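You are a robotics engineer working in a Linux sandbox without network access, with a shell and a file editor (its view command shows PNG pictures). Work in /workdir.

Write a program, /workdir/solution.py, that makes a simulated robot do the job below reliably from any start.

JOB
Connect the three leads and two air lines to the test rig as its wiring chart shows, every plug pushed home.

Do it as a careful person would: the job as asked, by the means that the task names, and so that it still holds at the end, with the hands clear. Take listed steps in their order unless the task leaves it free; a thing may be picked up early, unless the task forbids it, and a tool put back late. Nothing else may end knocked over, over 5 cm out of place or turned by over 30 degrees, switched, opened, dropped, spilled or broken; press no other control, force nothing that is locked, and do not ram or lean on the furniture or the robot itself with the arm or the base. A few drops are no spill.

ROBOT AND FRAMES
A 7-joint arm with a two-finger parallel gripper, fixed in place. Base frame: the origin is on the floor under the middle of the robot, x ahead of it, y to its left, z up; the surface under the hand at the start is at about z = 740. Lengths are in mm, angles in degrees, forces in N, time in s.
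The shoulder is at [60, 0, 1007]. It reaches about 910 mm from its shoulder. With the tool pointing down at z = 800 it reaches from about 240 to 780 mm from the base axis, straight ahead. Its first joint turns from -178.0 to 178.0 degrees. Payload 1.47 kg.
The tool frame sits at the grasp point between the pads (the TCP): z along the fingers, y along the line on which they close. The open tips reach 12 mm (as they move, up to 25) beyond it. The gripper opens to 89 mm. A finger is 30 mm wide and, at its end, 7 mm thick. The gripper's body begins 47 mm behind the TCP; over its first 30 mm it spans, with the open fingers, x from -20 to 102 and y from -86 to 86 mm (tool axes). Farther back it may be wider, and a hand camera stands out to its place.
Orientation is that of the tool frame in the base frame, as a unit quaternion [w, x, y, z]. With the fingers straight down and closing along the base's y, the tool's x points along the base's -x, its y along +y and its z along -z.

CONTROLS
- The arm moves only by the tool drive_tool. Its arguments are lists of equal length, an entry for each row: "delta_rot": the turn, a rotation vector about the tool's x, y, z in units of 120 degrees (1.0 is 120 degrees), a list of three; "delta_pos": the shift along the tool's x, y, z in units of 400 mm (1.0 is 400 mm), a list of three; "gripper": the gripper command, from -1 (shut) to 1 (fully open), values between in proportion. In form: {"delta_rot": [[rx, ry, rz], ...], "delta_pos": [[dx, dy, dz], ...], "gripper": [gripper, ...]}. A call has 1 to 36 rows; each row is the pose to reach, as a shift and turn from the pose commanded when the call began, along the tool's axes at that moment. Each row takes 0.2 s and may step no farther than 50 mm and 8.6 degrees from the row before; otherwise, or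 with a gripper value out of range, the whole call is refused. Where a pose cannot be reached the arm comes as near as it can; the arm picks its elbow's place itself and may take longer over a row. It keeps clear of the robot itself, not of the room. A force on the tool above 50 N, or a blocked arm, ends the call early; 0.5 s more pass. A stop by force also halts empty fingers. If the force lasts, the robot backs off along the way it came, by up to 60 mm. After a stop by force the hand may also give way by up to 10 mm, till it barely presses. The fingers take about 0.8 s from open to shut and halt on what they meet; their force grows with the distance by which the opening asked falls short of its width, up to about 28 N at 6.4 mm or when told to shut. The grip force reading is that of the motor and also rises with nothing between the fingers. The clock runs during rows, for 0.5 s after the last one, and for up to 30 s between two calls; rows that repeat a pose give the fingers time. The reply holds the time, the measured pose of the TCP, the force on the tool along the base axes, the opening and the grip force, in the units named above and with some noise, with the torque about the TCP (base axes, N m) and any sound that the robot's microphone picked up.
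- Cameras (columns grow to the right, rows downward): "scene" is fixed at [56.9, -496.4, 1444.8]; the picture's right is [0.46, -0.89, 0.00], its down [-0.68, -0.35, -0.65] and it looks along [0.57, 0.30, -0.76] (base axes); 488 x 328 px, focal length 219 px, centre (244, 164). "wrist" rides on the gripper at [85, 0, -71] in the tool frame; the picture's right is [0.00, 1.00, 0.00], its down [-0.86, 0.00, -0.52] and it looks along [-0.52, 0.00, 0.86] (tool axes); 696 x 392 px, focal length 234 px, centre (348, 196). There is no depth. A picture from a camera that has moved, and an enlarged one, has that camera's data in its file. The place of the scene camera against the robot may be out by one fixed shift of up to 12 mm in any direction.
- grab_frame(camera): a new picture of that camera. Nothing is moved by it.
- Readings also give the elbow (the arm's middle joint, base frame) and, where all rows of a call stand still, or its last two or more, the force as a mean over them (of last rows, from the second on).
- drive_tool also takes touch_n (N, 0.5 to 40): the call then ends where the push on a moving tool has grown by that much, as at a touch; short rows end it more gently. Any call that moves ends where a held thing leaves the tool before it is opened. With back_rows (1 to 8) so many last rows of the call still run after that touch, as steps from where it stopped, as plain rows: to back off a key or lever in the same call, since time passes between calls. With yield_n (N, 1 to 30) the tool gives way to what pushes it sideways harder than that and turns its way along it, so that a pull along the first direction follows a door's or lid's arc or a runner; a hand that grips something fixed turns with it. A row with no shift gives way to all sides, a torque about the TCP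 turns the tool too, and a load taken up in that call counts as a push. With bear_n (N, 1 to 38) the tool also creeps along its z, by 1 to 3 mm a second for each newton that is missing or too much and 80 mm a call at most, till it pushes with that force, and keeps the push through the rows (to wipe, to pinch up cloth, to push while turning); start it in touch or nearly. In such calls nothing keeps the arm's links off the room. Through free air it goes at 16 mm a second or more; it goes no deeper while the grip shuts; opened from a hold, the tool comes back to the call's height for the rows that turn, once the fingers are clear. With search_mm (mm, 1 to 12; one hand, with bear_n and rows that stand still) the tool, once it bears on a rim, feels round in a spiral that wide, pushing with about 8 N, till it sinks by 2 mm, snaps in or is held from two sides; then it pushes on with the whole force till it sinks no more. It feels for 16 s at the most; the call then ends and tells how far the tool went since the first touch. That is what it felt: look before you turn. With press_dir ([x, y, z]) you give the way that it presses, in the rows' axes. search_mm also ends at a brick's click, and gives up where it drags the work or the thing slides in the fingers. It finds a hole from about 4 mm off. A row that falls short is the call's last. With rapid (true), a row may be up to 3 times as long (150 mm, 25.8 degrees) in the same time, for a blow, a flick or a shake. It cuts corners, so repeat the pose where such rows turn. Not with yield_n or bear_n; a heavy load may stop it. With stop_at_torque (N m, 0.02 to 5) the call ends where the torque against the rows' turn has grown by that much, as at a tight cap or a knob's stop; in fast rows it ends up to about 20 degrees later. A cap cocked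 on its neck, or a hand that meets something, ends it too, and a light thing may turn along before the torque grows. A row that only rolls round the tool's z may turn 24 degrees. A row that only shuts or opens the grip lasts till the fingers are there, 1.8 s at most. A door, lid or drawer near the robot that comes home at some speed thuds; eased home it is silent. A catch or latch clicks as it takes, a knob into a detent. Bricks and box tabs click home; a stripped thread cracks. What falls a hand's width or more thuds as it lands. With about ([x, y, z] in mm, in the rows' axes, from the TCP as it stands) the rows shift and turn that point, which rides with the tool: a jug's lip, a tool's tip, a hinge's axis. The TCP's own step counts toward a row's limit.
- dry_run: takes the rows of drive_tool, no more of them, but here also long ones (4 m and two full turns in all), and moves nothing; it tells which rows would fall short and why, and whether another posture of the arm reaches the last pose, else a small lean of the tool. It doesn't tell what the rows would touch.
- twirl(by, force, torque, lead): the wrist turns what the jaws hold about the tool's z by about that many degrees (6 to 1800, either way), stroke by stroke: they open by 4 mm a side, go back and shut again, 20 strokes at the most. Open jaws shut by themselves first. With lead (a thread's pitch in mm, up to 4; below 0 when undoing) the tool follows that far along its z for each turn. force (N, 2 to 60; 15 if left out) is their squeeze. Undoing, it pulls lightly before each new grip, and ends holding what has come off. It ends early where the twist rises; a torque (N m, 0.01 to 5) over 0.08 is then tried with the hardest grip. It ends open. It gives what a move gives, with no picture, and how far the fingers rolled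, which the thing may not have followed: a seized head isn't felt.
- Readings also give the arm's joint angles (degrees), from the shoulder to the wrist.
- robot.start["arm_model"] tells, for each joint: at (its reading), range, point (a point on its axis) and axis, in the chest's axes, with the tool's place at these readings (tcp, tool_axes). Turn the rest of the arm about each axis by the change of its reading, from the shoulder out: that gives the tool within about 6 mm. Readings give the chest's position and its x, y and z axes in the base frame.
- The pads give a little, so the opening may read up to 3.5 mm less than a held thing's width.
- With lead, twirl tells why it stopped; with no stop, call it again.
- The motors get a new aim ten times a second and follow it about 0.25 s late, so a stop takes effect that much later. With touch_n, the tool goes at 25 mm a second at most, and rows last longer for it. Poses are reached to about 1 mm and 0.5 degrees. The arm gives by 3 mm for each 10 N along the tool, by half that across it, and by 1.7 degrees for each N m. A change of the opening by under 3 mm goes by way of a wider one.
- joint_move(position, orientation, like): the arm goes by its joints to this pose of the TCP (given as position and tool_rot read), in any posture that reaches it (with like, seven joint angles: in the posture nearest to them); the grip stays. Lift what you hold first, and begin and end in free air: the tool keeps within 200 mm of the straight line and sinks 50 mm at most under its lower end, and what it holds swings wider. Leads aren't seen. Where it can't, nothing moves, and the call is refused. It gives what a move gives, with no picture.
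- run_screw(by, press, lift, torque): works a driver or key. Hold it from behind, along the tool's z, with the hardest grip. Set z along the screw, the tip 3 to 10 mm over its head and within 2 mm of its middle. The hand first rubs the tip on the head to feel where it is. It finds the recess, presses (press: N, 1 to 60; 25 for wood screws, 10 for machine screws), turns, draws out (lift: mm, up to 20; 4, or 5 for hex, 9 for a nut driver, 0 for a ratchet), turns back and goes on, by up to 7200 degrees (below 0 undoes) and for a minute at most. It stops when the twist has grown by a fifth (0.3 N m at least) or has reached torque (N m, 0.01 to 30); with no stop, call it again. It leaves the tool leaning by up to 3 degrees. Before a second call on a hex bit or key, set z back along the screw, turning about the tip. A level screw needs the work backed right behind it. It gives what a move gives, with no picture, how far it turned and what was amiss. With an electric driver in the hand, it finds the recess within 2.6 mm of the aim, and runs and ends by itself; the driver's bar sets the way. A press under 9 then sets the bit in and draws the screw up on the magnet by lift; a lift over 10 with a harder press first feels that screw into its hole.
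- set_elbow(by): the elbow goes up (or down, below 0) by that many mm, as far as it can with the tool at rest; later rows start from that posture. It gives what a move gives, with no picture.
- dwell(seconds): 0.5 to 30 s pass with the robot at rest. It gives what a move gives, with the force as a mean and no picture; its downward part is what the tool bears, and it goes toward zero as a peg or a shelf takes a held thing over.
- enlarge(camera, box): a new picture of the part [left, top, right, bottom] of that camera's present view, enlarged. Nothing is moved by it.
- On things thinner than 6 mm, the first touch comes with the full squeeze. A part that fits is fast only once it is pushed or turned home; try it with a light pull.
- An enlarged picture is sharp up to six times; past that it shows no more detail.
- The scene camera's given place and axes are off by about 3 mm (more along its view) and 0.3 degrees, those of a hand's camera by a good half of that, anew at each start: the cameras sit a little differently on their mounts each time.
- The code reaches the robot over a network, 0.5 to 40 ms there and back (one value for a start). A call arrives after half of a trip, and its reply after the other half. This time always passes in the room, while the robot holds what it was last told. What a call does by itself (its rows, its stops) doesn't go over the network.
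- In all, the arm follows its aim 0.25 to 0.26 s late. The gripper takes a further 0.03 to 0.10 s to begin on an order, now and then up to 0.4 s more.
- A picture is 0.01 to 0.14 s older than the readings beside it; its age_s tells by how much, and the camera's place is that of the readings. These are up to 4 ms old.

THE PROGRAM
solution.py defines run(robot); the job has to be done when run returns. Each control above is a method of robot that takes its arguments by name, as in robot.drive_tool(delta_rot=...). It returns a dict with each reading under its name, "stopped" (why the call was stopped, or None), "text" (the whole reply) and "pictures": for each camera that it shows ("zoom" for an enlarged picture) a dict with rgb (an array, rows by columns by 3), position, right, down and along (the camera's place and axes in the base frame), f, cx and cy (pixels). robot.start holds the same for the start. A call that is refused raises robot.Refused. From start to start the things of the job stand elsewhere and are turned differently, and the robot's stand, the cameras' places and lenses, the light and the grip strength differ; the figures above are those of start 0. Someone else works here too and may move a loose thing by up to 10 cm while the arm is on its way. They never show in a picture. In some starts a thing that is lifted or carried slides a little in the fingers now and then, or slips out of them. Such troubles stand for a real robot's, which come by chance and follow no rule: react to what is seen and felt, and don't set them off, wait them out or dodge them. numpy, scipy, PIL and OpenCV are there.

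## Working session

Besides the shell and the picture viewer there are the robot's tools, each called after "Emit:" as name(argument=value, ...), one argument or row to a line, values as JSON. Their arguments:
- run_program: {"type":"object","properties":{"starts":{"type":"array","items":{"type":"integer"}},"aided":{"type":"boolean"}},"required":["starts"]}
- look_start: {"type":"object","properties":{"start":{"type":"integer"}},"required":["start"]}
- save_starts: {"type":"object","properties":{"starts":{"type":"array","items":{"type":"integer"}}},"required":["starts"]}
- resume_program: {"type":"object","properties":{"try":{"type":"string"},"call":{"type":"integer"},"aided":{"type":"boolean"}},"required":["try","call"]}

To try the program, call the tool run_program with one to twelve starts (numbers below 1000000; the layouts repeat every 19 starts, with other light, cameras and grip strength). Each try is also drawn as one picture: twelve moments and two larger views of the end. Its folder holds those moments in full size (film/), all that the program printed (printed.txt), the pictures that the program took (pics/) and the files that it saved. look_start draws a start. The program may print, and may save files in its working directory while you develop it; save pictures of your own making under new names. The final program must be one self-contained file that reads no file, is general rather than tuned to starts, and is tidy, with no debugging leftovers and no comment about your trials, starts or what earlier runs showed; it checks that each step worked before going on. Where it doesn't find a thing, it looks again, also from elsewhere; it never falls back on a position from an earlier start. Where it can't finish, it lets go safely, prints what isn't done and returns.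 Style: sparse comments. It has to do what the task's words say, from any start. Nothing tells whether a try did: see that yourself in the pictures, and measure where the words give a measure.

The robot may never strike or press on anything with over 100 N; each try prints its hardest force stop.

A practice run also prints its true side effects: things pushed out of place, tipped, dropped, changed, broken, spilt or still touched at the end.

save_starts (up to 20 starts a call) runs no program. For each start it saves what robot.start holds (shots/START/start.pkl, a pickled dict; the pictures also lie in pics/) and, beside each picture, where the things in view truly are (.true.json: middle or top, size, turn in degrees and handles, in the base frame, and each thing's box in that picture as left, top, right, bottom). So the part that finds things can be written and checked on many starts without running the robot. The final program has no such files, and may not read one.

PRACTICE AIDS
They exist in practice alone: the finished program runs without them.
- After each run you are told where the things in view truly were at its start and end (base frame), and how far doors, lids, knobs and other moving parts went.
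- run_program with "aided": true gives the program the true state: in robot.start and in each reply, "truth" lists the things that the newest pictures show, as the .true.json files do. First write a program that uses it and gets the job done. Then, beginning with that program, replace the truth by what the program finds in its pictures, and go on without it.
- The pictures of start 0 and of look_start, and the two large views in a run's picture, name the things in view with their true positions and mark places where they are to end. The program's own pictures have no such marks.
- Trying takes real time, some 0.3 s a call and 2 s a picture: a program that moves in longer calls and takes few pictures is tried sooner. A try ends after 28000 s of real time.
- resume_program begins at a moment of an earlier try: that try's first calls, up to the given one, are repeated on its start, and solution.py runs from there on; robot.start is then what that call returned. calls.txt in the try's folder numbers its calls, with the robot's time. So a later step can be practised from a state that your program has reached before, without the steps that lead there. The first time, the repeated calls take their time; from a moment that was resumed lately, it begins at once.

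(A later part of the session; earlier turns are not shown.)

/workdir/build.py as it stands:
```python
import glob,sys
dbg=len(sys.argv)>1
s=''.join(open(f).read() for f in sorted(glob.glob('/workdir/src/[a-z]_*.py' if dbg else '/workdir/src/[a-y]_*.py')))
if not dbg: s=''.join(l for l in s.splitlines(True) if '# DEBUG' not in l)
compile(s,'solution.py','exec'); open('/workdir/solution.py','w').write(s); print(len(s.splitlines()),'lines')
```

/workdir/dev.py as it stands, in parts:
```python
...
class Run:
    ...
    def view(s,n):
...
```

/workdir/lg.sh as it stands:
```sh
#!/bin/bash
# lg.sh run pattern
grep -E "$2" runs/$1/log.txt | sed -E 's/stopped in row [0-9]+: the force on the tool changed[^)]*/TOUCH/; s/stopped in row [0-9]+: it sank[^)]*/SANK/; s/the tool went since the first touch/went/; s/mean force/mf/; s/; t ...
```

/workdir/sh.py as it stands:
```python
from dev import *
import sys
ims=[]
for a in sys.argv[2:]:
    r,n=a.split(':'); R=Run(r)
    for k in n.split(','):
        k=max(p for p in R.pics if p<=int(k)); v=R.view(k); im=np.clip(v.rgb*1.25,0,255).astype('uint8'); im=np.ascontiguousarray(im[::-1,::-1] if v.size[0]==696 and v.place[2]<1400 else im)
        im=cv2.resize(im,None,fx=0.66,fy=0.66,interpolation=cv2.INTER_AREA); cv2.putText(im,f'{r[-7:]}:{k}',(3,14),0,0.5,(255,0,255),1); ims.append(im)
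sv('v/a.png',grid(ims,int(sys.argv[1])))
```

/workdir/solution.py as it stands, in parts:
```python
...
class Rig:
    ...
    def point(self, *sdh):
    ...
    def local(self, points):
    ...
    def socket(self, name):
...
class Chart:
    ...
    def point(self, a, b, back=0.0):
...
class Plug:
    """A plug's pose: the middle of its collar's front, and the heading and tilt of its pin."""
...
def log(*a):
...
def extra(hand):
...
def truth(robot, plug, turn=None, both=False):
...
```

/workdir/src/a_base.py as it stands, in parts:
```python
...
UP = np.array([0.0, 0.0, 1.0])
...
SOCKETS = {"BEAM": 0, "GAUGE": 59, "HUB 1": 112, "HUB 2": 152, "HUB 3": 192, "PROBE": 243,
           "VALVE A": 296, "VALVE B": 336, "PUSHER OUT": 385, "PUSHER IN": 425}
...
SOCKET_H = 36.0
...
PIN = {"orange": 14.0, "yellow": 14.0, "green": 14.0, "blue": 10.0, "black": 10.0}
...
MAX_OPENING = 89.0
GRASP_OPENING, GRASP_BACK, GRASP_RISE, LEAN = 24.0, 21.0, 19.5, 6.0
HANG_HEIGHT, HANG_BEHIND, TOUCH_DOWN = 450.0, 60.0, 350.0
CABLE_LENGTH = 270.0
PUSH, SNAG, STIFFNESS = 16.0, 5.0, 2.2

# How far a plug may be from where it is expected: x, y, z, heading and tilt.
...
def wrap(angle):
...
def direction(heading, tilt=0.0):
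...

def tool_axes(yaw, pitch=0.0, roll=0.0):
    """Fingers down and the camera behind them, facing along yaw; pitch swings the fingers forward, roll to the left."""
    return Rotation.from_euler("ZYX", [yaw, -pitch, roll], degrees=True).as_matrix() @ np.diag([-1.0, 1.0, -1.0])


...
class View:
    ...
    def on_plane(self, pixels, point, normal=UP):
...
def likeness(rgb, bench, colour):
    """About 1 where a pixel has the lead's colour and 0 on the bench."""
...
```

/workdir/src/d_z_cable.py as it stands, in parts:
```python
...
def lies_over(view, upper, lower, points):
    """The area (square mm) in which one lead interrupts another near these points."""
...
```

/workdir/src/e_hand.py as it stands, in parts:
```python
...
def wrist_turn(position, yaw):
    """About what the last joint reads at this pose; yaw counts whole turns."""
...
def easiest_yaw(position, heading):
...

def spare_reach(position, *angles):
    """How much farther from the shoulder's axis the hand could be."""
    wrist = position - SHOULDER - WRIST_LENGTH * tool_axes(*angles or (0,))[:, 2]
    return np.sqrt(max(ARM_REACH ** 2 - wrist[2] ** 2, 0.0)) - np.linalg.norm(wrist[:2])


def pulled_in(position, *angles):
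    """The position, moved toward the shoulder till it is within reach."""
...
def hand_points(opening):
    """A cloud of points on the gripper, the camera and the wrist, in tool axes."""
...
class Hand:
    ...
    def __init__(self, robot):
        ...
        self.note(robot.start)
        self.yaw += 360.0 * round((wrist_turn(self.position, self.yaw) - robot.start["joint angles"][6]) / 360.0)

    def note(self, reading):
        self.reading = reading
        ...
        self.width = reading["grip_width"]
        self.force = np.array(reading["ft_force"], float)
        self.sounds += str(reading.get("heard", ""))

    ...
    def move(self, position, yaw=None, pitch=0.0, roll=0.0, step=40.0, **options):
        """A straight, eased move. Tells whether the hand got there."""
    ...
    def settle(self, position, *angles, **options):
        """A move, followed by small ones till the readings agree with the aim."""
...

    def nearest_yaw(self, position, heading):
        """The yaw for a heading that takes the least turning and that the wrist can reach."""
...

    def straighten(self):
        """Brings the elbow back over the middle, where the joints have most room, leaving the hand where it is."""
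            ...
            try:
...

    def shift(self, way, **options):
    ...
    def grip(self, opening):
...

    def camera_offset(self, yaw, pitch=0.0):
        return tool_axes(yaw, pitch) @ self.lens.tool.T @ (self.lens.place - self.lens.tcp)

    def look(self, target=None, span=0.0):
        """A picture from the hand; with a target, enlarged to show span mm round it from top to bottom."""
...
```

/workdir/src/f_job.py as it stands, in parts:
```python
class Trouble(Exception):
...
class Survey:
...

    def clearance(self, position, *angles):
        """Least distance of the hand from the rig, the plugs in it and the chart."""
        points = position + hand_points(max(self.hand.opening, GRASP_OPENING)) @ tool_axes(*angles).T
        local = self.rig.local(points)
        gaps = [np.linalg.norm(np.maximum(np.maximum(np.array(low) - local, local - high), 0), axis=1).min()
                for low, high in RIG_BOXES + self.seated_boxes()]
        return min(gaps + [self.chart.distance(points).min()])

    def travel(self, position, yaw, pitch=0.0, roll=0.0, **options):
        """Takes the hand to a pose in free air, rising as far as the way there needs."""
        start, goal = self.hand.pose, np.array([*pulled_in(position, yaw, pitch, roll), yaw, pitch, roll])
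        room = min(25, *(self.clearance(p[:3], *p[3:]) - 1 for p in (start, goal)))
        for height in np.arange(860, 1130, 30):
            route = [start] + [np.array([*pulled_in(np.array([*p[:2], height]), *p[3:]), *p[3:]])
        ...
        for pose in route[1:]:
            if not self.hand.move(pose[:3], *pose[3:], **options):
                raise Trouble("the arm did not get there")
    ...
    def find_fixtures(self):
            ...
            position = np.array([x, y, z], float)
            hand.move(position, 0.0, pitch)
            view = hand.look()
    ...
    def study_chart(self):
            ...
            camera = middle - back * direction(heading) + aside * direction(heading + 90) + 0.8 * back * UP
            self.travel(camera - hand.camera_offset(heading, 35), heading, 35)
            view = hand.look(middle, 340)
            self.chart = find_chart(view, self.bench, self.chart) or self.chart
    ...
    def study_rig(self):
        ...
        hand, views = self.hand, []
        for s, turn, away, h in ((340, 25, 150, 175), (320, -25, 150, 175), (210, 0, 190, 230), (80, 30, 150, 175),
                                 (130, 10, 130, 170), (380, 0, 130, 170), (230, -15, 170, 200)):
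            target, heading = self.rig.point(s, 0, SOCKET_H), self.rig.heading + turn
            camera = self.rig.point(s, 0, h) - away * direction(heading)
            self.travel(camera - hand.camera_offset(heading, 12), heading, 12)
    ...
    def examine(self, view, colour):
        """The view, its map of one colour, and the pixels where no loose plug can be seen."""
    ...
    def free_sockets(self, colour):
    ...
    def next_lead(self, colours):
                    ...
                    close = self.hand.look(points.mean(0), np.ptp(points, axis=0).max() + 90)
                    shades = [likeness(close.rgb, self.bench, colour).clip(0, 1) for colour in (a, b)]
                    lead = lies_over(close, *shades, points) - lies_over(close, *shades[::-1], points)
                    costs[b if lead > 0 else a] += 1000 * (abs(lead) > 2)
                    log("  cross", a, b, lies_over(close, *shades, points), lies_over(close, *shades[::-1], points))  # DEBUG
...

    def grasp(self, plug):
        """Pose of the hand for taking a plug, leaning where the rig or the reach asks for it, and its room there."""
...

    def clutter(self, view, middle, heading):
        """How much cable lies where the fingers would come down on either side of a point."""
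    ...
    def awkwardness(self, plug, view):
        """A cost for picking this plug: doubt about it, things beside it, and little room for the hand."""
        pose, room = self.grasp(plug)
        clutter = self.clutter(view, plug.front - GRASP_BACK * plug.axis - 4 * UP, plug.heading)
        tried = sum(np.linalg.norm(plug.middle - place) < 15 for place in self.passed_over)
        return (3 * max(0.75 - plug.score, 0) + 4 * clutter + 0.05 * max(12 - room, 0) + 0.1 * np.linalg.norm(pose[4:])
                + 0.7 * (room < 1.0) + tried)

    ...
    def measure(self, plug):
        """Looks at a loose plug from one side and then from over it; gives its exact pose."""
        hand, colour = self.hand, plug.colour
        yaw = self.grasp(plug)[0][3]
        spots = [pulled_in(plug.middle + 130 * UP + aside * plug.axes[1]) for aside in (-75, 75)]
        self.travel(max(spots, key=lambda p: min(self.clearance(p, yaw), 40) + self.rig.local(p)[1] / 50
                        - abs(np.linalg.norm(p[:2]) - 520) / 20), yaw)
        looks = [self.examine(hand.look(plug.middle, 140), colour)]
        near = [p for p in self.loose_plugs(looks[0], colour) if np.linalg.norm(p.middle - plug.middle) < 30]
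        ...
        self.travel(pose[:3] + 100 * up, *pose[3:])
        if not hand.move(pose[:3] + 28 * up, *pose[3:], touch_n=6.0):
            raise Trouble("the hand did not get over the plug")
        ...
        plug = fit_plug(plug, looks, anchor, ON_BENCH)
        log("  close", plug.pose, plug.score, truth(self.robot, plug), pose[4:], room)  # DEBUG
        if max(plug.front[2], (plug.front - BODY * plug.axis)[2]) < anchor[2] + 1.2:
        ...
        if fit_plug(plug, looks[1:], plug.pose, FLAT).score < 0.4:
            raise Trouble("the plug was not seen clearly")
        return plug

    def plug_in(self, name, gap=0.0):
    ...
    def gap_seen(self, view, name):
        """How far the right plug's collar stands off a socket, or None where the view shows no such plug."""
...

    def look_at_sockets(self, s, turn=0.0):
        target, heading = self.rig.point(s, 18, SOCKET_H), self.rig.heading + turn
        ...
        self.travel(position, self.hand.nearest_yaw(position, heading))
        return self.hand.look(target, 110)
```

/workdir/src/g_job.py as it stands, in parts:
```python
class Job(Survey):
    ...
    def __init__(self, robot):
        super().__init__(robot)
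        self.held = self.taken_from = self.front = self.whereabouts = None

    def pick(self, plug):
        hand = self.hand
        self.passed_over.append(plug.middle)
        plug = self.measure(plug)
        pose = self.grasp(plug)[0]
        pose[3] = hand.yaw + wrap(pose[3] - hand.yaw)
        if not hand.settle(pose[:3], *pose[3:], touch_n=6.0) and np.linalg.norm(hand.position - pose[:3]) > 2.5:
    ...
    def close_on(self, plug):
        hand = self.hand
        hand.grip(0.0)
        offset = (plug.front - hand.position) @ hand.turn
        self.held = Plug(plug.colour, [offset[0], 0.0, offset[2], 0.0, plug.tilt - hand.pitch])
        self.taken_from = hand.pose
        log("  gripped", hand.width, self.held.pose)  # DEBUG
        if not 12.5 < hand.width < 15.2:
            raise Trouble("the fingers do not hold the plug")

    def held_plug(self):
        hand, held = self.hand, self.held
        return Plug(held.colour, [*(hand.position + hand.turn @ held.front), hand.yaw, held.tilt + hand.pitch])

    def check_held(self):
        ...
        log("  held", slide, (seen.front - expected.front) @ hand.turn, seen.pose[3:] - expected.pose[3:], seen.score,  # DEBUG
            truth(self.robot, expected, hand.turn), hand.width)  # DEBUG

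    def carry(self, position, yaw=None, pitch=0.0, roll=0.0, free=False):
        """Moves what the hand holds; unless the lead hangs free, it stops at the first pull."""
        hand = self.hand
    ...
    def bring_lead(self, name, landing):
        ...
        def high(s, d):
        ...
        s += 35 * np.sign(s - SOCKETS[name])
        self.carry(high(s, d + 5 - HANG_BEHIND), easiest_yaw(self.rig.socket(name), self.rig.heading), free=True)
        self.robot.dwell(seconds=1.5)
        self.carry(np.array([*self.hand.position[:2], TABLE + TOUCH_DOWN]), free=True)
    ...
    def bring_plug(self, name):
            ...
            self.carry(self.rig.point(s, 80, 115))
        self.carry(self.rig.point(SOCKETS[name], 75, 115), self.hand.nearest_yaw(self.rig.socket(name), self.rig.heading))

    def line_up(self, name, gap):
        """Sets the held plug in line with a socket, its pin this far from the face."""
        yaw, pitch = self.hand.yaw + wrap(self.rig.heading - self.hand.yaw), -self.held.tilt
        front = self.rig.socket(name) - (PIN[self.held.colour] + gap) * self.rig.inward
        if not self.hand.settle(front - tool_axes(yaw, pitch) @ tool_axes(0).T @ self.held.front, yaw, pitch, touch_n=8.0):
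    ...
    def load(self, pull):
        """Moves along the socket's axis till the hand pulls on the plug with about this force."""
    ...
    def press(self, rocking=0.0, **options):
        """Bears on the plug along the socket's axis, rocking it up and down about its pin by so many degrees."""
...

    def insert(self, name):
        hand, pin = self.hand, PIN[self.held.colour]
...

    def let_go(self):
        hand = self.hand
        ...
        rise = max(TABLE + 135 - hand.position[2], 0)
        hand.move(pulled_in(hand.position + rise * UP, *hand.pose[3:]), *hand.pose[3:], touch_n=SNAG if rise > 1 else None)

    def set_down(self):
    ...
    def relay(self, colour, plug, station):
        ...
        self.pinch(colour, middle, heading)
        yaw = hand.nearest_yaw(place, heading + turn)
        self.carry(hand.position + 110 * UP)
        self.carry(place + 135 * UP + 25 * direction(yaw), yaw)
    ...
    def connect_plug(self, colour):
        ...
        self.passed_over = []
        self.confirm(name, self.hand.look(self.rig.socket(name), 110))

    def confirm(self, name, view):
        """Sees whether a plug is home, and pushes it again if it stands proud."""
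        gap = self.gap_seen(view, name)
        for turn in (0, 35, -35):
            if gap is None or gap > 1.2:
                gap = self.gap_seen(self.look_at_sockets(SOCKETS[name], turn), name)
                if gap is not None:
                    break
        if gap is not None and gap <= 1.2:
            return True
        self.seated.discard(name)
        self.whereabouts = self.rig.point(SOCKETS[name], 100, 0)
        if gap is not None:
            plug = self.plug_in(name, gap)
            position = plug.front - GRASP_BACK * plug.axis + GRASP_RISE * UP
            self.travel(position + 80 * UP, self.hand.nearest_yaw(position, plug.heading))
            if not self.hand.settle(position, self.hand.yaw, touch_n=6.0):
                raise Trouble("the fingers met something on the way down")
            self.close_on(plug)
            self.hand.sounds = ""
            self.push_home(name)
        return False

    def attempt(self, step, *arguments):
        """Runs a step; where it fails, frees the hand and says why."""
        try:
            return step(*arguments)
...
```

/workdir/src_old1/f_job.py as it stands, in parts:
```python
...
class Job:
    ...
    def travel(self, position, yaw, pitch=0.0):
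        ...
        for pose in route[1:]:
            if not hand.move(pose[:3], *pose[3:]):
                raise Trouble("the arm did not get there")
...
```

View /workdir/v/a.png

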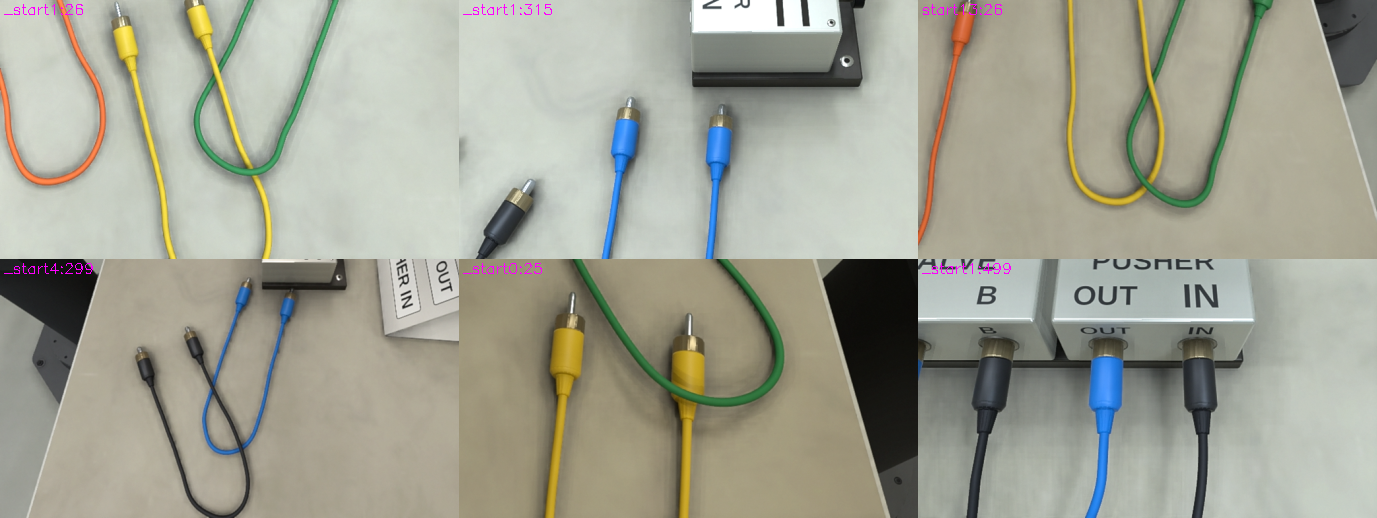

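```bash
cd /workdir && cat > t11.py <<'E'
from dev import *
for r,n,a,b in (('013_start1',315,'blue','black'),('013_start4',299,'blue','black'),('013_start0',311,'blue','black')):
    R=Run(r); v=R.view(n); c=v.on_plane(v.centre*0+v.size/2,np.array([0,0,742.])); pts=np.array([c-(70,70,0),c+(70,70,0)])
    A=likeness(v.rgb,R.bench,a); B=likeness(v.rgb,R.bench,b)
    print(r,np.percentile(B[B>0.5],[10,50,90]),[(k,lies_over(v,A,(B-k).clip(0,1),pts),lies_over(v,(B-k).clip(0,1),A,pts)) for k in (0,0.3,0.6,1.0)])
E
python t11.py; for s in 0 1 3 4 7 8 13; do ./lg.sh 013_start$s ' plug |plan' 150 | sed -E 's/np.float64//g' | awk '/plan/{p=1;next} /plug/{printf "%s ", $0} END{print ""}' | sed -E 's/[0-9]+ plug //g; s/ 7\. *\]/]/g; s/\.00//g' | cut -c1-420; done; for s in 0 1 3 4 7 8 13; do ./lg.sh 013_start$s held | awk '$2=="held"{printf "%s ", $3}'; echo; done
```

```text
013_start1 [0.63 1.57 2.35] [(0, np.float64(12.0), np.float64(9.25)), (0.3, np.float64(3.75), np.float64(4.0)), (0.6, np.float64(0.0), np.float64(2.0)), (1.0, np.float64(0.0), np.float64(0.0))]
013_start4 [0.6  2.02 3.05] [(0, np.float64(16.0), np.float64(19.25)), (0.3, np.float64(7.5), np.float64(16.25)), (0.6, np.float64(4.0), np.float64(12.0)), (1.0, np.float64(0.75), np.float64(2.5))]
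013_start0 [0.64 1.47 2.21] [(0, np.float64(8.0), np.float64(2.25)), (0.3, np.float64(0.0), np.float64(0.0)), (0.6, np.float64(0.0), np.float64(0.0)), (1.0, np.float64(0.0), np.float64(0.0))]
 green [ 50.2 111.6 6.9] -64  green [240.7 144.5 6.9] -88 yellow [-75.8 77.2 6.9] -104 yellow [ -6.8 149.1 6.9] 88 orange [ -58. -179.3 6.9] -88 orange [303.7 135.4 6.9] -80 blue [510.6 -13.2 6.9] 128 blue [423.7 120.3 6.9] -64 black [519.6 51.3 6.9] 64 437 TROUBLE the plug did not go home 14 (heard: pop) black [510.7 157.8 6.9] -88 black [507.7 120.3 6.9] -80 black [444.6 49.8 6.9] -16 
 yellow [-114.6 -44.4 7.1] -72  yellow [176.1 145. 7.1] -96 green [-60.8 117.7 7.1] -136 green [230.1 148.1 7.1] -88 orange [ -64.9 -162.8 7.1] -64 orange [302.2 124.2 7.1] -72 blue [492.9 -16.5 7.1] 88 blue [422.1 158.9 7.1] -104 black [510.6 151.5 7.1] 64 black [521.1 132. 7.1] -80 
 green [-26.3 58.9 6.7] -128  green [ 39.6 122. 6.7] 56 yellow [-131.2 -22.2 6.7] -64 yellow [-29.4 162.4 6.7] 88 orange [ -48.5 -205.1 6.7] -88 orange [306.6 126.7 6.7] -80 black [405.6 98.4 6.7] 104 black [509.1 151. 6.7] -88 blue [ 552.9 -179. 6.7] 64 blue [494.1 144.9 6.7] -80 
 green [ -4.7 104.2 6.7] -96  green [230.8 150.8 6.7] -88 yellow [-78.2 -59.3 6.7] -88 yellow [-25.7 146.2 6.7] 88 orange [ -34.6 -189.8 6.7] -72 orange [302.8 132.8 6.7] -88 blue [478.3 -29.1 6.7] 80 blue [446.8 140.3 6.7] -96 black [551.8 122.4 6.7] 120 black [520.3 132.9 6.7] -88 
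 yellow [28.1 99.6] -80  yellow [163.1 125.1] -104 114 TROUBLE the plug did not go home 13.80 (heard: pop) yellow [152.6 93.6] -40 green [-66.4 78.5] -104 green [238.1 125.2] -88 orange [ -31.8 -173.5] -96 orange [286.1 129.7] -72 black [391.1 126.7] 88 black [518.6 129.8] -88 blue [517.2 -12.7] 96 blue [494.6 131.3] -80 
 green [-49.5 116.2] -56  green [ 34.5 135.7] 96 yellow [ 24. -168.8] -120 orange [-118.5 -180.8] -96 orange [288. 123.6] -72 blue [504. -92.5] 96 blue [501. 149.] -80 black [439.5 87.6] 128 black [520.5 131.] -64 yellow [ 1.5 119.2] 128 
 yellow [-88.9 14. 6.7] -88  yellow [191.7 123.2 6.7] -88 113 TROUBLE the plug did not go home 13.60 (heard: pop) yellow [152.7 90.3 6.7] -16 green [-195.4 42.7 6.7] -152 green [-171.4 20.1 6.7] -112 green [221.7 130.7 6.7] -88 orange [-138.5 -66.9 6.7] -96 orange [278.7 148.6 6.7] -96 black [505.1 8.9 6.7] 96 black [502.2 155.9 6.7] -88 blue [541. -73.6 6.7] 64 blue [494.7 122.9 6.7] -72 
0.19 0.48 -0.15 0.51 -0.14 0.66 0.26 0.42 -0.05 0.33 0.10 0.97 0.12 0.70 0.27 0.41 -0.20 0.32 -1.25 -1.05 -0.79 -0.10 -0.12 
-0.48 -1.01 -0.10 -0.55 -0.27 -1.00 -0.17 -0.68 -0.40 -1.61 -0.11 -0.85 0.00 -0.70 -0.14 -0.89 -0.14 -0.19 -0.38 -0.40 
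-0.08 -1.29 -0.32 -0.45 0.25 -0.43 0.06 -0.19 0.20 -0.78 0.64 -0.14 -0.21 -0.79 -0.26 -0.67 -0.41 -0.15 -0.03 -0.81 
-0.22 -0.06 0.09 0.35 0.07 2.69 0.36 -0.34 0.25 0.56 -0.35 0.23 -0.58 -1.29 0.12 0.35 0.08 -0.79 -0.08 0.69 
-0.17 -1.34 -0.22 -1.31 -0.18 -0.26 -0.34 -1.78 -0.44 -1.22 -0.27 -3.07 -0.09 -0.88 -0.27 -0.22 -0.36 -1.38 -0.09 -0.13 0.07 -0.67 
0.03 -0.93 -0.33 -0.09 0.71 0.00 -0.13 -1.41 0.58 -0.32 -0.08 -0.28 0.01 -1.99 -0.56 -1.27 -0.07 -0.72 -0.29 -0.15 
-0.09 -0.26 0.14 -0.25 -0.08 -0.33 -0.06 -0.66 0.00 -0.74 0.59 -0.31 0.05 -0.49 -0.29 -0.86 0.57 -0.28 -0.25 -0.84 -0.32 -0.29 
```

```bash
cd /workdir && for s in 0 1 3 4 7 8 13; do awk -v s=$s '$2=="held" && ($3>1.25 || $3<-1.25){print s, $0}' runs/013_start$s/log.txt | sed -E 's/ +/ /g'; done; grep -h SLIP runs/013*/log.txt; python sh.py 3 013_start4:$(awk '$2=="held" && $3>2{print $1}' runs/013_start4/log.txt) 013_start7:$(awk '$2=="held" && $3<-3{print $1}' runs/013_start7/log.txt) 013_start13:155,171
```

```text
1 239 held -1.61 [1.9 0.1 0.3] [-0.2 -0.2] 0.95 (TRUE [ 0.7 -0.2 1. ] -0.11 92) 13.60
3 58 held -1.29 [ 2.8 -0.1 -0.8] [-0.1 0.9] 0.97 (TRUE [ 1. -0.4 -0.1] -0.00 90) 14.00
4 137 held 2.69 [-1.1 -1.1 -2.2] [-0. 1.8] 0.89 (TRUE [-3.4 0.5 -0.6] -0.00 90) 13.60
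4 328 held -1.29 [ 2.6 -1.3 -0.8] [-0.1 -0.3] 0.85 (TRUE [ 1.1 0.1 -0.1] 0.11 90) 13.60
7 57 held -1.34 [ 2.4 0.7 -0.7] [-0.3 -0.5] 0.98 (TRUE [ 0.9 -0.3 0.5] 0.34 90) 13.80
7 100 held -1.31 [1.3 0.3 0. ] [-1. -1.8] 0.93 (TRUE [ 0.3 -0.5 0.5] 180.00 91) 13.80
7 213 held -1.78 [ 2.8 0.8 -0.2] [0.2 0.3] 0.97 (TRUE [ 1.7 -0.4 0.6] 0.12 93) 13.60
7 305 held -3.07 [3. 0.7 1.6] [-0. 1.2] 0.98 (TRUE [ 1.9 -0.5 2. ] 0.89 96) 13.50
7 438 held -1.38 [ 3. 0.5 -1.3] [-0.5 -0.5] 0.89 (TRUE [ 1.1 -0.4 0.4] 0.00 90) 13.50
8 252 held -1.41 [ 1.8 1.7 -0.3] [-0.4 -1.3] 0.95 (TRUE [0.2 0.1 0.7] -0.00 91) 13.40
8 395 held -1.99 [1.7 0.9 1.4] [-1.1 1.1] 0.85 (TRUE [0.1 0.3 2. ] -178.00 103) 13.70
8 453 held -1.27 [ 2.3 1.5 -0.1] [0.1 1.3] 0.94 (TRUE [-0.3 -0.2 0.9] 0.23 91) 13.60
```

View /workdir/v/a.png

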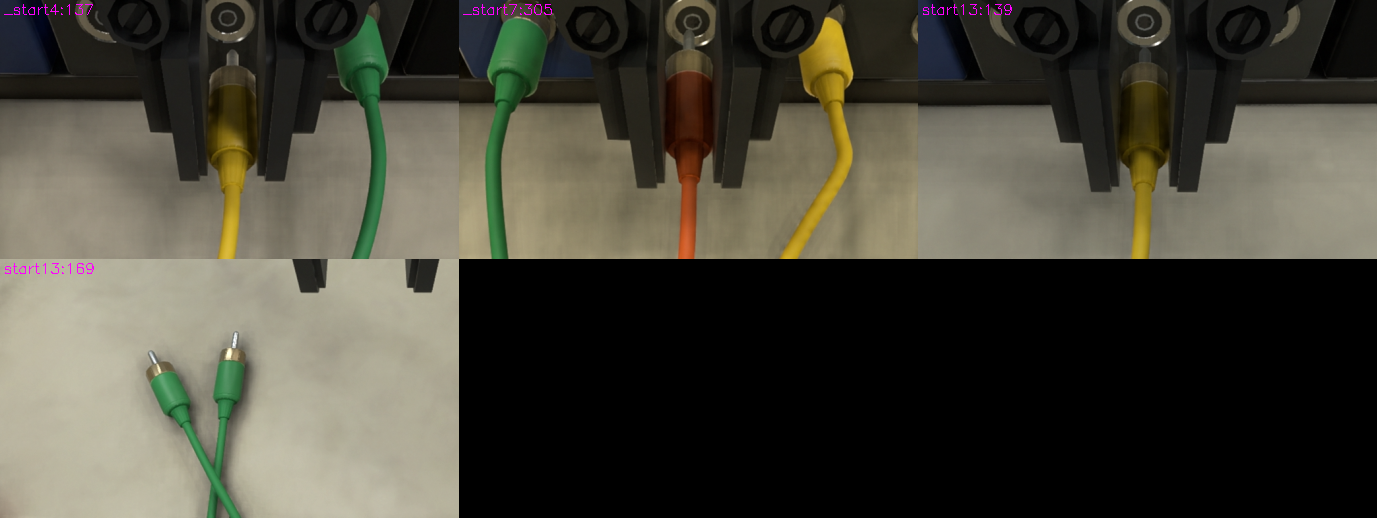

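```bash
cd /workdir && for a in 4:137:160 7:305:330 8:395:420; do IFS=: read s x y <<<$a; echo == $s; awk -v x=$x -v y=$y '$1>=x && $1<=y' runs/013_start$s/log.txt | sed -E 's/stopped in row [0-9]+: //; s/the tool went since the first touch/went/; s/mean force/mf/; s/; the commanded pose[^)]*//; s/ +/ /g' | cut -c1-200; done; for s in 0 1 3 4 7 8 13; do echo $s $(grep -c "press 0.00 (search" runs/013_start$s/log.txt) $(grep -c "press [59]" runs/013_start$s/log.txt) $(awk '$2=="socket"{printf "%s ", ($3 ~ /HUB|VALVE|PUSHER/) ? $6 : $5}' runs/013_start$s/log.txt); done
```

```text
== 4
137 held 2.69 [-1.1 -1.1 -2.2] [-0. 1.8] 0.89 (TRUE [-3.4 0.5 -0.6] -0.00 90) 13.60
140 push 9.12 [ 0.1 2.9 -0.3] (the force on the tool changed by as much as was asked)
141 press 0.00 () -3.06 [-18.3 2.1 8.6] (mf: [-10.41, 2.67, 4.98] heard: snap)
149 pull 1.90 -2.98 snap (mf: [2.51, 3.35, -1.87])
158 socket HUB 2 0.13 -0.64 [ 0. -0.1] 1.00 (TRUE [-0.3 1.2 -0.3] -0.01 90)
== 7
305 held -3.07 [3. 0.7 1.6] [-0. 1.2] 0.98 (TRUE [ 1.9 -0.5 2. ] 0.89 96) 13.50
307 push 16.19 [-1.2 0.2 -0.2] (the force on the tool changed by as much as was asked)
312 press 0.00 (search_mm) 7.40 [-0.4 0.5 -0.3] (mf: [-7.77, -0.24, 0.33] went: [9.6, -0.8, -2.5] it sank and bears again, or is held from two sides)
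313 press 0.00 () 6.51 [-16.4 -2.3 8.3] (mf: [-14.93, -1.56, 7.84])
314 press 5.00 (about) 2.91 [-16.7 -2.3 8.8] (heard: snap)
320 pull 2.90 2.81 snap (mf: [2.54, -0.67, 2.03])
== 8
395 held -1.99 [1.7 0.9 1.4] [-1.1 1.1] 0.85 (TRUE [0.1 0.3 2. ] -178.00 103) 13.70
400 push 9.75 [-1.6 -0.3 0. ] (the force on the tool changed by as much as was asked)
405 press 0.00 (search_mm) 4.69 [-0.7 -1.1 0.6] (mf: [-8.86, -0.03, 0.7] went: [5.8, -1.1, -4.2] it sank and bears again, or is held from two sides)
406 press 0.00 () 3.10 [-15. 1.5 7. ] (mf: [-14.72, 1.28, 6.96])
407 press 5.00 (about) 1.70 [-14.4 1.2 8. ] (heard: snap)
413 pull 2.20 1.61 snap (mf: [2.46, -0.71, 1.37])
420 socket PUSHER OUT -0.50 2.26 [-0.6 0.2] 1.00 (TRUE [-1.6 -0.5 -2. ] -178.98 96)
0 3 0 0.01 -0.19 -0.22 -0.26 -0.00 -0.38 0.04 -0.40 -0.25 -0.04 -0.17 -0.17 -0.20 -0.03 -0.01 -0.16 -0.26 -0.32 -0.16 -0.12
1 2 0 -0.49 -0.39 -0.18 -0.43 -0.43 -0.07 0.16 0.26 0.55 0.77 -0.23 -0.31 -0.18 -0.21 -0.20 -0.03 0.07 0.24 0.29 0.65
3 4 0 -0.17 -0.35 -0.42 -0.20 -0.20 0.09 0.10 0.59 -0.07 0.44 -0.45 -0.68 -0.56 -0.01 0.20 0.48 0.07 0.16 0.14 0.11
4 5 0 -0.62 -0.14 -0.64 -0.77 -0.37 -0.13 0.06 -0.11 0.06 -0.13 -0.53 -0.39 -0.27 -0.40 -0.34 -0.40 -0.17 -0.26 -0.21 -0.22
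7 3 1 -0.64 1.21 1.42 -0.09 0.06 -0.18 -0.49 0.35 0.22 -0.35 0.40 -0.34 0.09 0.29 -0.12 -0.01 -0.05 -0.17 0.12 0.30 -0.07
8 6 1 -0.05 -0.06 -0.18 -0.10 -0.90 0.45 2.26 0.74 0.11 0.16 -0.11 -0.11 0.09 -0.06 -0.17 -0.03 -0.06 0.96 -0.30 -0.33 -0.06 -0.02 -0.07 -0.25 -0.36 -0.42 -0.21 -0.31 1.19 -0.03
13 2 0 -0.24 -0.42 -0.20 -0.29 -0.27 -0.28 -0.13 -0.54 -0.41 -0.39 -0.12 -0.03 -0.06 -0.35 -0.11 -0.22 -0.26 -0.10 -0.40 -0.27
```

```bash
cd /workdir && for s in 7 8; do echo == $s; grep -E "socket" runs/013_start$s/log.txt | sed -E 's/ +/ /g' | awk '{g=($3 ~ /HUB|VALVE|PUSHER/) ? $6 : $5; if (g>0.7) p=3; if (p-->0) print}'; done; awk '$1>=120 && $1<=200' runs/013_start7/log.txt | grep -vE "option|hover" | sed -E 's/stopped in row [0-9]+: //; s/the tool went since the first touch/went/; s/mean force/mf/; s/; the commanded pose[^)]*//; s/ +/ /g' | cut -c1-160; grep -h "PUSHER OUT" runs/013_start8/log.txt | grep socket
```

```text
== 7
163 socket HUB 2 0.25 1.21 [-0.4 -0.1] 1.00 (TRUE [-2.6 -1.2 -0. ] 179.97 90)
165 socket HUB 2 0.28 1.42 [-0.5 0.1] 0.97 (TRUE [-2.6 -1.2 -0. ] 179.97 90)
236 socket GAUGE 0.01 -0.09 [-0.1 0. ] 1.00 (TRUE [-0.6 -1.2 -0. ] -0.03 91)
276 socket HUB 3 -0.21 0.06 [-0.4 0.1] 1.00 (TRUE [-0.6 -0.2 -0. ] -0.03 91)
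== 8
420 socket PUSHER OUT -0.50 2.26 [-0.6 0.2] 1.00 (TRUE [-1.6 -0.5 -2. ] -178.98 96)
422 socket PUSHER OUT 0.40 0.74 [-0.4 0.5] 1.00 (TRUE [-1.6 -0.5 -2. ] -178.98 96)
479 socket VALVE B -0.33 0.11 [-0.4 0. ] 0.92 (TRUE [-0.6 -1.5 -0. ] -0.98 91)
522 socket PUSHER IN -0.29 0.16 [-0.6 0. ] 0.91 (TRUE [-0.6 -0.5 -0. ] 0.02 91)
530 socket PUSHER OUT -0.42 0.96 [0.3 0.3] 0.99 (TRUE [-1.6 -1.5 -1. ] -179.98 94)
530 socket PUSHER IN -0.38 -0.30 [-0.5 0. ] 1.00 (TRUE [-0.6 -0.5 -0. ] 0.02 91)
578 socket BEAM 0.10 -0.33 [-0.1 -0.1] 0.92 (TRUE [-0.7 -1.5 -0. ] -179.98 90)
586 socket PUSHER OUT 0.39 1.19 [0.3 0.3] 0.99 (TRUE [-1.6 -1.5 -1. ] -179.98 94)
586 socket PUSHER IN 0.40 -0.03 [-0.7 0. ] 1.00 (TRUE [-0.6 -0.5 -0. ] 0.02 91)
122 plug yellow [152.6 93.6 7. ] -40.00
127 close [377.6 1. 747.3 -36.1 -0.3] 1.00 (TRUE [-0.9 -1. -0.4] -179.85 90) [0. 0.] 47.86
129 gripped 14.20 [ 21.3 0. -19.1 0. 0.1]
130 held -0.18 [0.5 1.1 0. ] [-0.3 0.9] 0.95 (TRUE [-0.1 -0.1 -0. ] 178.89 89) 14.20
138 held -0.26 [ 1.4 0.7 -1. ] [-0.6 0.3] 0.95 (TRUE [-0.5 -0.2 0.1] 179.23 89) 13.60
141 push 3.76 [ 9.8 -1.1 -8.9] (the force on the tool changed by as much as was asked)
142 press 0.00 () -0.15 [-15.4 -3.7 8.9] (mf: [-13.57, -2.96, 8.44] heard: snap)
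151 pull 4.20 1.84 snap (mf: [4.7, -2.73, -8.76])
163 socket HUB 2 0.25 1.21 [-0.4 -0.1] 1.00 (TRUE [-2.6 -1.2 -0. ] 179.97 90)
165 socket HUB 2 0.28 1.42 [-0.5 0.1] 0.97 (TRUE [-2.6 -1.2 -0. ] 179.97 90)
170 gripped 13.90 [ 21.2 0. -19.4 0. 0.1]
171 press 0.00 () -0.48 [-17.4 -2.2 10.8] (mf: [-15.14, -2.68, 10.23])
177 pull 2.00 -0.32 (mf: [2.53, -0.81, 0.18])
185 straighten (73.90 6.10 -40.10 97.10 4.00 78.30 -57.00) (35.30 4.60 0.80 97.20 0.00 78.10 -53.90)
186 lead green {'orange': np.float64(221.47657811305206), 'green': np.float64(69.76175440156773)}
190 plug green [-66.4 78.5 7. ] -104.00
190 plan ((88.00 GAUGE [240. 136. 2.]) (23.05 HUB 3 [ -6. 136. 2.])) 1.00
195 close [ 375.9 209.5 746.6 -100.7 -0.2] 0.97 (TRUE [-1.1 -0.3 0.3] -0.26 90) [0. 0.] 34.24
200 gripped 13.60 [ 21.6 0. -19.6 0. -0. ]
420    socket PUSHER OUT -0.50 2.26 [-0.6  0.2] 1.00 (TRUE [-1.6 -0.5 -2. ] -178.98 96)
422    socket PUSHER OUT 0.40 0.74 [-0.4  0.5] 1.00 (TRUE [-1.6 -0.5 -2. ] -178.98 96)
530    socket PUSHER OUT -0.42 0.96 [0.3 0.3] 0.99 (TRUE [-1.6 -1.5 -1. ] -179.98 94)
586    socket PUSHER OUT 0.39 1.19 [0.3 0.3] 0.99 (TRUE [-1.6 -1.5 -1. ] -179.98 94)
```

```bash
cd /workdir
python - <<'E'
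def sub(p,*pairs):
    s=open(p).read()
    for a,b in pairs:
        assert s.count(a)==1,(p,a,s.count(a))
        s=s.replace(a,b)
    open(p,'w').write(s)
def cut(p,a,b,new):
    s=open(p).read(); i=s.index(a); j=s.index(b,i); open(p,'w').write(s[:i]+new+s[j:])
open('/workdir/ed.py','w').write('''def sub(p,*pairs):
    s=open(p).read()
    for a,b in pairs:
        assert s.count(a)==1,(p,a,s.count(a))
        s=s.replace(a,b)
    open(p,'w').write(s)
def cut(p,a,b,new):
    s=open(p).read(); i=s.index(a); j=s.index(b,i) if b else len(s); open(p,'w').write(s[:i]+new+s[j:])
''')
H='src/e_hand.py'; S='src/f_job.py'; J='src/g_job.py'
sub(H,('''robot.start["joint angles"][6]) / 360.0)
''','''robot.start["joint angles"][6]) / 360.0)
        self.note(robot.start)
'''),
('''        self.force = np.array(reading["ft_force"], float)
''','''        self.force = np.array(reading.get("mean force", reading["ft_force"]), float)
'''),
('''def spare_reach(''','''def viewing_yaw(position, heading):
    """The yaw nearest to a heading that keeps the last joint well inside its range."""
    return wrist_turn(position, np.clip(wrap(wrist_turn(position, heading)), -166.0, 166.0))


def spare_reach('''))
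cut(H,'    def nearest_yaw','    def straighten','')
sub(S,('''    def clearance(self, position, *angles):
        """Least distance of the hand from the rig, the plugs in it and the chart."""
        points = position + hand_points(max(self.hand.opening, GRASP_OPENING)) @ tool_axes(*angles).T
''','''    def clearance(self, position, *angles):
        return self.distance(position + hand_points(max(self.hand.opening, GRASP_OPENING)) @ tool_axes(*angles).T)

    def distance(self, points):
        """Least distance of some points from the rig, the plugs in it and the chart."""
'''),
('''        room = min(25, *(self.clearance(p[:3], *p[3:]) - 1 for p in (start, goal)))
''','''        if self.clearance(goal[:3], *goal[3:]) <= 0:
            raise Trouble("there is no room for the hand")
        room = min(25, *(self.clearance(p[:3], *p[3:]) - 1 for p in (start, goal)))
'''),
('roll=0.0, **options):\n        """Takes','roll=0.0):\n        """Takes'),('hand.move(pose[:3], *pose[3:], **options)','hand.move(pose[:3], *pose[3:])'),
('hand.move(position, 0.0, pitch)','hand.move(position, viewing_yaw(position, 0.0), pitch)'),
('''            self.travel(camera - hand.camera_offset(heading, 35), heading, 35)
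''','''            position = camera - hand.camera_offset(heading, 35)
            self.travel(position, viewing_yaw(position, heading), 35)
'''),
('''            target, heading = self.rig.point(s, 0, SOCKET_H), self.rig.heading + turn
            camera''','''            target = self.rig.point(s, 0, SOCKET_H)
            heading = viewing_yaw(target - 60 * direction(self.rig.heading + turn), self.rig.heading + turn)
            camera'''),
('''((340, 25, 150, 175), (320, -25, 150, 175), (210, 0, 190, 230), (80, 30, 150, 175),''','''((80, 35, 150, 175), (210, 15, 190, 230), (340, 25, 150, 175), (320, -25, 150, 175),'''),
('''                    shades = [likeness(close.rgb, self.bench, colour).clip(0, 1) for colour in (a, b)]
''','''                    shades = [(self.examine(close, colour)[1] - 0.5 * (colour == "black")).clip(0, 1) for colour in (a, b)]
'''),('abs(lead) > 2','abs(lead) > 4'))
cut(S,'    def grasp(self','    def clutter','''    def grasp(self, plug, turns):
        """Pose of the hand for taking a plug, and its room there.

        The hand is turned from the plug's heading by one of turns. At 180 the wrist is in the middle of its range at
        the sockets, so that is preferred. It leans where the rig or the reach asks for it.
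        """
        options = []
        leans = [np.zeros(2)] + [LEAN * direction(h)[:2] for h in range(0, 360, 45)]
        for turn, back, lean in itertools.product(turns, (0, 4), leans):
            angles = (easiest_yaw(plug.middle, plug.heading + turn), *lean)
            axes = tool_axes(*angles)
            position = plug.front - (GRASP_BACK + back) * plug.axis - GRASP_RISE * axes[:, 2]
            lowest = position[2] + (hand_points(GRASP_OPENING) @ axes[2]).min()
            position -= max(self.rig.origin[2] + 1.7 - lowest, 0) * axes[:, 2]
            sight = np.linspace(plug.middle, position - CLOSE_LOOK * axes[:, 2] + self.hand.camera_offset(*angles), 12)
            room = min(self.clearance(position, *angles), self.distance(sight) - 4, spare_reach(position, *angles) + 2)
            value = min(room, 9) - 0.4 * (back + np.linalg.norm(lean)) + 4 * (turn > 0 and room > 3)
            options.append((value, np.array([*position, *angles]), room, turn))
        return max(options, key=lambda option: option[0])[1:]

    def grasp_turns(self, colour):
        """The second plug of a lead cannot be spun freely, so it is taken only the preferred way round."""
        return (180, 0)[:len(self.free_sockets(colour))]

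''')
sub(S,('pose, room = self.grasp(plug)\n        clutter','pose, room, turn = self.grasp(plug, self.grasp_turns(plug.colour))\n        clutter'),
('''0.1 * np.linalg.norm(pose[4:])
                + 0.7 * (room < 1.0) + tried)''','''0.05 * np.linalg.norm(pose[4:])
                + 0.3 * (turn == 0) + 1.5 * (room < -1.0 or room == 0) + tried)'''),
('''        yaw = self.grasp(plug)[0][3]
        spots = [pulled_in(plug.middle + 130 * UP + aside * plug.axes[1]) for aside in (-75, 75)]
        self.travel(max(spots, key=lambda p: min(self.clearance(p, yaw), 40) + self.rig.local(p)[1] / 50
                        - abs(np.linalg.norm(p[:2]) - 520) / 20), yaw)
''','''        yaw = self.grasp(plug, self.grasp_turns(colour))[0][3]
        spots = [pulled_in(plug.middle + 130 * UP + aside * plug.axes[1] - back * direction(yaw))
                 for aside in (-75, 75) for back in (0, 30)]
        self.travel(max(spots, key=lambda p: min(self.clearance(p, yaw), 40) + self.rig.local(p)[1] / 50
                        + min(self.distance(np.linspace(plug.middle, p + hand.camera_offset(yaw), 15)), 12) * 3
                        - abs(np.linalg.norm(p[:2]) - 520) / 20), yaw)
'''),
('''        pose, room = self.grasp(plug)
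        if room < 0.5:''','''        pose, room, turn = self.grasp(plug, self.grasp_turns(colour))
        if room < 0.5:'''),
('pose[:3] + 28 * up','pose[:3] + CLOSE_LOOK * up'),
('''            raise Trouble("the plug was not seen clearly")
        return plug
''','''            raise Trouble("the plug was not seen clearly")
        return plug, turn
'''),('over it; gives its exact pose."""','over it; gives its exact pose and the turn to take it by."""'),
('pose[4:], room)  # DEBUG','pose[4:], room, turn)  # DEBUG'))
cut(S,'    def look_at_sockets','\n        return self.hand.look(target, 110)','''    def look_at_sockets(self, s, aside=0.0):
        target, heading = self.rig.point(s, 18, SOCKET_H), self.rig.heading + 180
        position = self.rig.point(s + aside, 0, 215) - self.hand.camera_offset(heading)
        self.travel(position, easiest_yaw(position, heading))''')
sub(H,('def camera_offset(self, yaw, pitch=0.0):\n        return tool_axes(yaw, pitch)','def camera_offset(self, *angles):\n        return tool_axes(*angles)'))
sub('src/a_base.py',('GRASP_RISE, LEAN = 24.0, 21.0, 19.5, 6.0','GRASP_RISE, LEAN, CLOSE_LOOK = 24.0, 21.0, 19.5, 6.0, 28.0'),('PUSH, SNAG, STIFFNESS = 16.0, 5.0, 2.2','PUSH, SNAG, STIFFNESS = 16.0, 5.0, 2.2\nPROUD = 0.8'))
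sub(J,('''        plug = self.measure(plug)
        pose = self.grasp(plug)[0]
''','''        plug, turn = self.measure(plug)
        pose = self.grasp(plug, [turn])[0]
'''),
('''        self.held = Plug(plug.colour, [offset[0], 0.0, offset[2], 0.0, plug.tilt - hand.pitch])
''','''        turn = 180.0 * (plug.axis @ hand.turn[:, 0] < 0)
        self.held = Plug(plug.colour, [offset[0], 0.0, offset[2], turn, plug.tilt - hand.pitch * direction(turn)[0]])
'''),
('''        return Plug(held.colour, [*(hand.position + hand.turn @ held.front), hand.yaw, held.tilt + hand.pitch])
''','''        tilt = np.degrees(np.arcsin(hand.turn[2] @ held.axis))
        return Plug(held.colour, [*(hand.position + hand.turn @ held.front), hand.yaw + held.heading, tilt])
'''),
('''            truth(self.robot, expected, hand.turn), hand.width)  # DEBUG
''','''            truth(self.robot, expected, hand.turn), hand.width)  # DEBUG
        if abs(slide) > 4.0:
            raise Trouble("the plug has slid in the fingers")
'''),
('''        self.carry(high(s, d + 5 - HANG_BEHIND), easiest_yaw(self.rig.socket(name), self.rig.heading), free=True)
''','''        hang, socket = high(s, d + 5 - HANG_BEHIND), self.rig.socket(name)
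        yaw = easiest_yaw(socket, self.rig.heading + self.held.heading)
        if abs(wrist_turn(socket, yaw)) > 165:
            # Turning too far swings the elbow aside, which leaves the wrist some play at the socket.
            self.carry(hang, wrist_turn(hang, 195 * np.sign(wrist_turn(socket, yaw))), free=True)
        self.carry(hang, yaw, free=True)
'''),
('self.hand.nearest_yaw(self.rig.socket(name), self.rig.heading))','easiest_yaw(self.rig.socket(name), self.rig.heading + self.held.heading))'),
('''        yaw, pitch = self.hand.yaw + wrap(self.rig.heading - self.hand.yaw), -self.held.tilt
''','''        yaw = self.hand.yaw + wrap(self.rig.heading + self.held.heading - self.hand.yaw)
        pitch = -self.held.tilt * np.sign(self.held.axis[0])
'''),
('''        yaw = hand.nearest_yaw(place, heading + turn)
''','''        yaw = easiest_yaw(place, hand.yaw + turn)
'''),
('''        hand.move(pulled_in(hand.position + rise * UP, *hand.pose[3:]), *hand.pose[3:], touch_n=SNAG if rise > 1 else None)
''','''        wrist = hand.reading["joint angles"][6]
        angles = hand.pose[3:] + (4.0 * np.sign(wrist) * (abs(wrist) > 172), 0, 0)
        if rise > 1:
            hand.move(hand.position, *angles)
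            hand.move(pulled_in(hand.position + rise * UP, *angles), *angles, touch_n=SNAG)
'''),
('''        self.confirm(name, self.hand.look(self.rig.socket(name), 110))
''','''        self.confirm(name, self.look_at_sockets(SOCKETS[name]))
'''))
cut(J,'    def insert(self','    def let_go','''    def latched(self):
        return self.hand.sounds.rfind("snap") > self.hand.sounds.rfind("pop")

    def insert(self, name):
        hand, pin = self.hand, PIN[self.held.colour]
        self.line_up(name, 14.0)
        self.check_held()
        self.line_up(name, 4.0)
        hand.sounds = ""
        hand.shift((pin + 14) * self.rig.inward, touch_n=7.0)
        log("  push", self.gap(), hand.force, extra(hand))  # DEBUG
        if self.gap() < pin - 3.0:
            self.press()
        if not self.latched() and self.gap() > PROUD:
            self.line_up(name, 4.0)
            self.press(search_mm=5.0)
            self.press()
        self.finish_push(name)

    def finish_push(self, name):
        """Rocks a plug that sticks, tries it with a light pull if no snap was heard, and lets go."""
        pin = PIN[self.held.colour]
        for rocking in (5.0, 7.0):
            if not self.latched() and PROUD < self.gap() < pin - 1:
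                self.press(rocking)
        if not self.latched():
            if self.load(2.5) < 1.2 or self.gap() > 3.0:
                log("  pull", self.gap(), self.hand.force)  # DEBUG
                self.hand.shift(-(pin + 8) * self.rig.inward, touch_n=20.0)
                raise Trouble("the plug did not go home")
            self.press()
        self.load(-1.5)
        self.seated.add(name)
        self.let_go()

''')
cut(J,'    def confirm(self','    def attempt','''    def confirm(self, name, view):
        """Sees whether a plug is home, and pushes it again if it stands proud."""
        gap = self.gap_seen(view, name)
        for aside in (0, 60, -60):
            if gap is None:
                gap = self.gap_seen(self.look_at_sockets(SOCKETS[name], aside), name)
        if gap is not None and gap <= PROUD * (1 + self.pushed_again.count(name)):
            return True
        self.whereabouts = self.rig.point(SOCKETS[name], 100, 0)
        if gap is None:
            self.seated.discard(name)
            return False
        plug = self.plug_in(name, gap)
        position = plug.front - GRASP_BACK * plug.axis + GRASP_RISE * UP
        self.pushed_again.append(name)
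        self.travel(position + 80 * UP, easiest_yaw(position, plug.heading + 180))
        if not self.hand.settle(position, self.hand.yaw, touch_n=6.0):
            raise Trouble("the fingers met something on the way down")
        self.close_on(plug)
        self.seated.discard(name)
        self.hand.sounds = "snap" if gap < 2.5 else ""
        self.press()
        self.finish_push(name)
        return False

''')
sub(J,('self.held = self.taken_from = self.front = self.whereabouts = None\n','self.held = self.taken_from = self.front = self.whereabouts = None\n        self.pushed_again = []\n'))
E
python build.py dbg; grep -n "def set_down" -A 18 solution.py | head -30
```

```text
1410 lines
1183:    def set_down(self):
1184-        """Lays what is still held where it was taken from, or on the nearest free part of the bench, and lets go."""
1185-        hand = self.hand
1186-        if self.held is not None and hand.width > 2 and hand.position[2] > TABLE + 40:
1187-            ground = self.ground(self.front, self.held.colour)
1188-            away = np.linalg.norm((ground.places - hand.position)[:, :2], axis=1)
1189-            value = np.minimum(ground.room(ground.places), 45) - 0.15 * away - 0.5 * np.abs(self.rig.local(ground.places)[:, 1] - 100)
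1190-            pose = np.array([*(ground.places[value.argmax()] + TIP * UP), hand.yaw, 0.0, 0.0])
1191-            if np.linalg.norm((self.taken_from[:3] - hand.position)[:2]) < max(away[value.argmax()], 60) and self.taken_from[2] < TABLE + 40:
1192-                pose = self.taken_from
1193-            height = max(hand.position[2], TABLE + 115)
1194-            for place, angles in ((hand.position, hand.pose[3:]), (pose, pose[3:])):
1195-                hand.move(pulled_in(np.array([*place[:2], height]), *angles), *angles, touch_n=SNAG + 2)
1196-            hand.move(pose[:3], *pose[3:], touch_n=3.0)
1197-            self.whereabouts = hand.position
1198-        self.let_go()
1199-
1200-    def find_hold(self, view, colour, plug):
1201-        """A place on the cable to take it by: its middle, the heading toward the plug, and the length to the plug."""
```

```bash
cd /workdir && python - <<'E'
from ed import *
J='src/g_job.py'
sub(J,('''        hand.grip(0.0)
        offset =''','''        hand.grip(0.0)
        if not 12.5 < hand.width < 15.2:
            raise Trouble("the fingers do not hold the plug")
        offset ='''),
('''        log("  gripped", hand.width, self.held.pose)  # DEBUG
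        if not 12.5 < hand.width < 15.2:
            raise Trouble("the fingers do not hold the plug")
''','''        log("  gripped", hand.width, self.held.pose)  # DEBUG
'''))
E
python build.py dbg; cat > st.py <<'E'
import sys,glob,re,pickle,numpy as np
for d in sorted(glob.glob('/workdir/runs/'+sys.argv[1]+'_*'),key=lambda d:int(d.split('start')[1])):
    L=open(d+'/log.txt').read().split('\n'); C=pickle.load(open(d+'/calls.pkl','rb'))
    J=np.array([c[2]['joint angles'] for c in C if 'joint angles' in c[2]]); E=np.array([c[2]['elbow'] for c in C if 'elbow' in c[2]])
    n=lambda p:sum(bool(re.search(p,l)) for l in L)
    g=[float(re.findall(r'-?\d+\.\d+',l)[1]) for l in L if ' socket ' in l]
    t=[c[2]['t'] for c in C if 't' in c[2]][-1]
    print(d[14:],'t%d'%t,'normal',n(r'close.* 0$'),'search',n('search_mm'),'rock',n('press [57]'),'relay',n('relay'),'picks',n('gripped'),'slip',n('SLIP'),'!!',n('!!'),'elbow z%d'%E[:,2].min(),'gaps',np.round(np.sort(g[-10:])[[0,5,-1]],1) if len(g)>9 else g,
      [l.split()[0]+':'+' '.join(l.split('(')[0].split()[2:-1])[4:30] for l in L if 'TROUBLE' in l][:8])
E
```

```text
1410 lines
```

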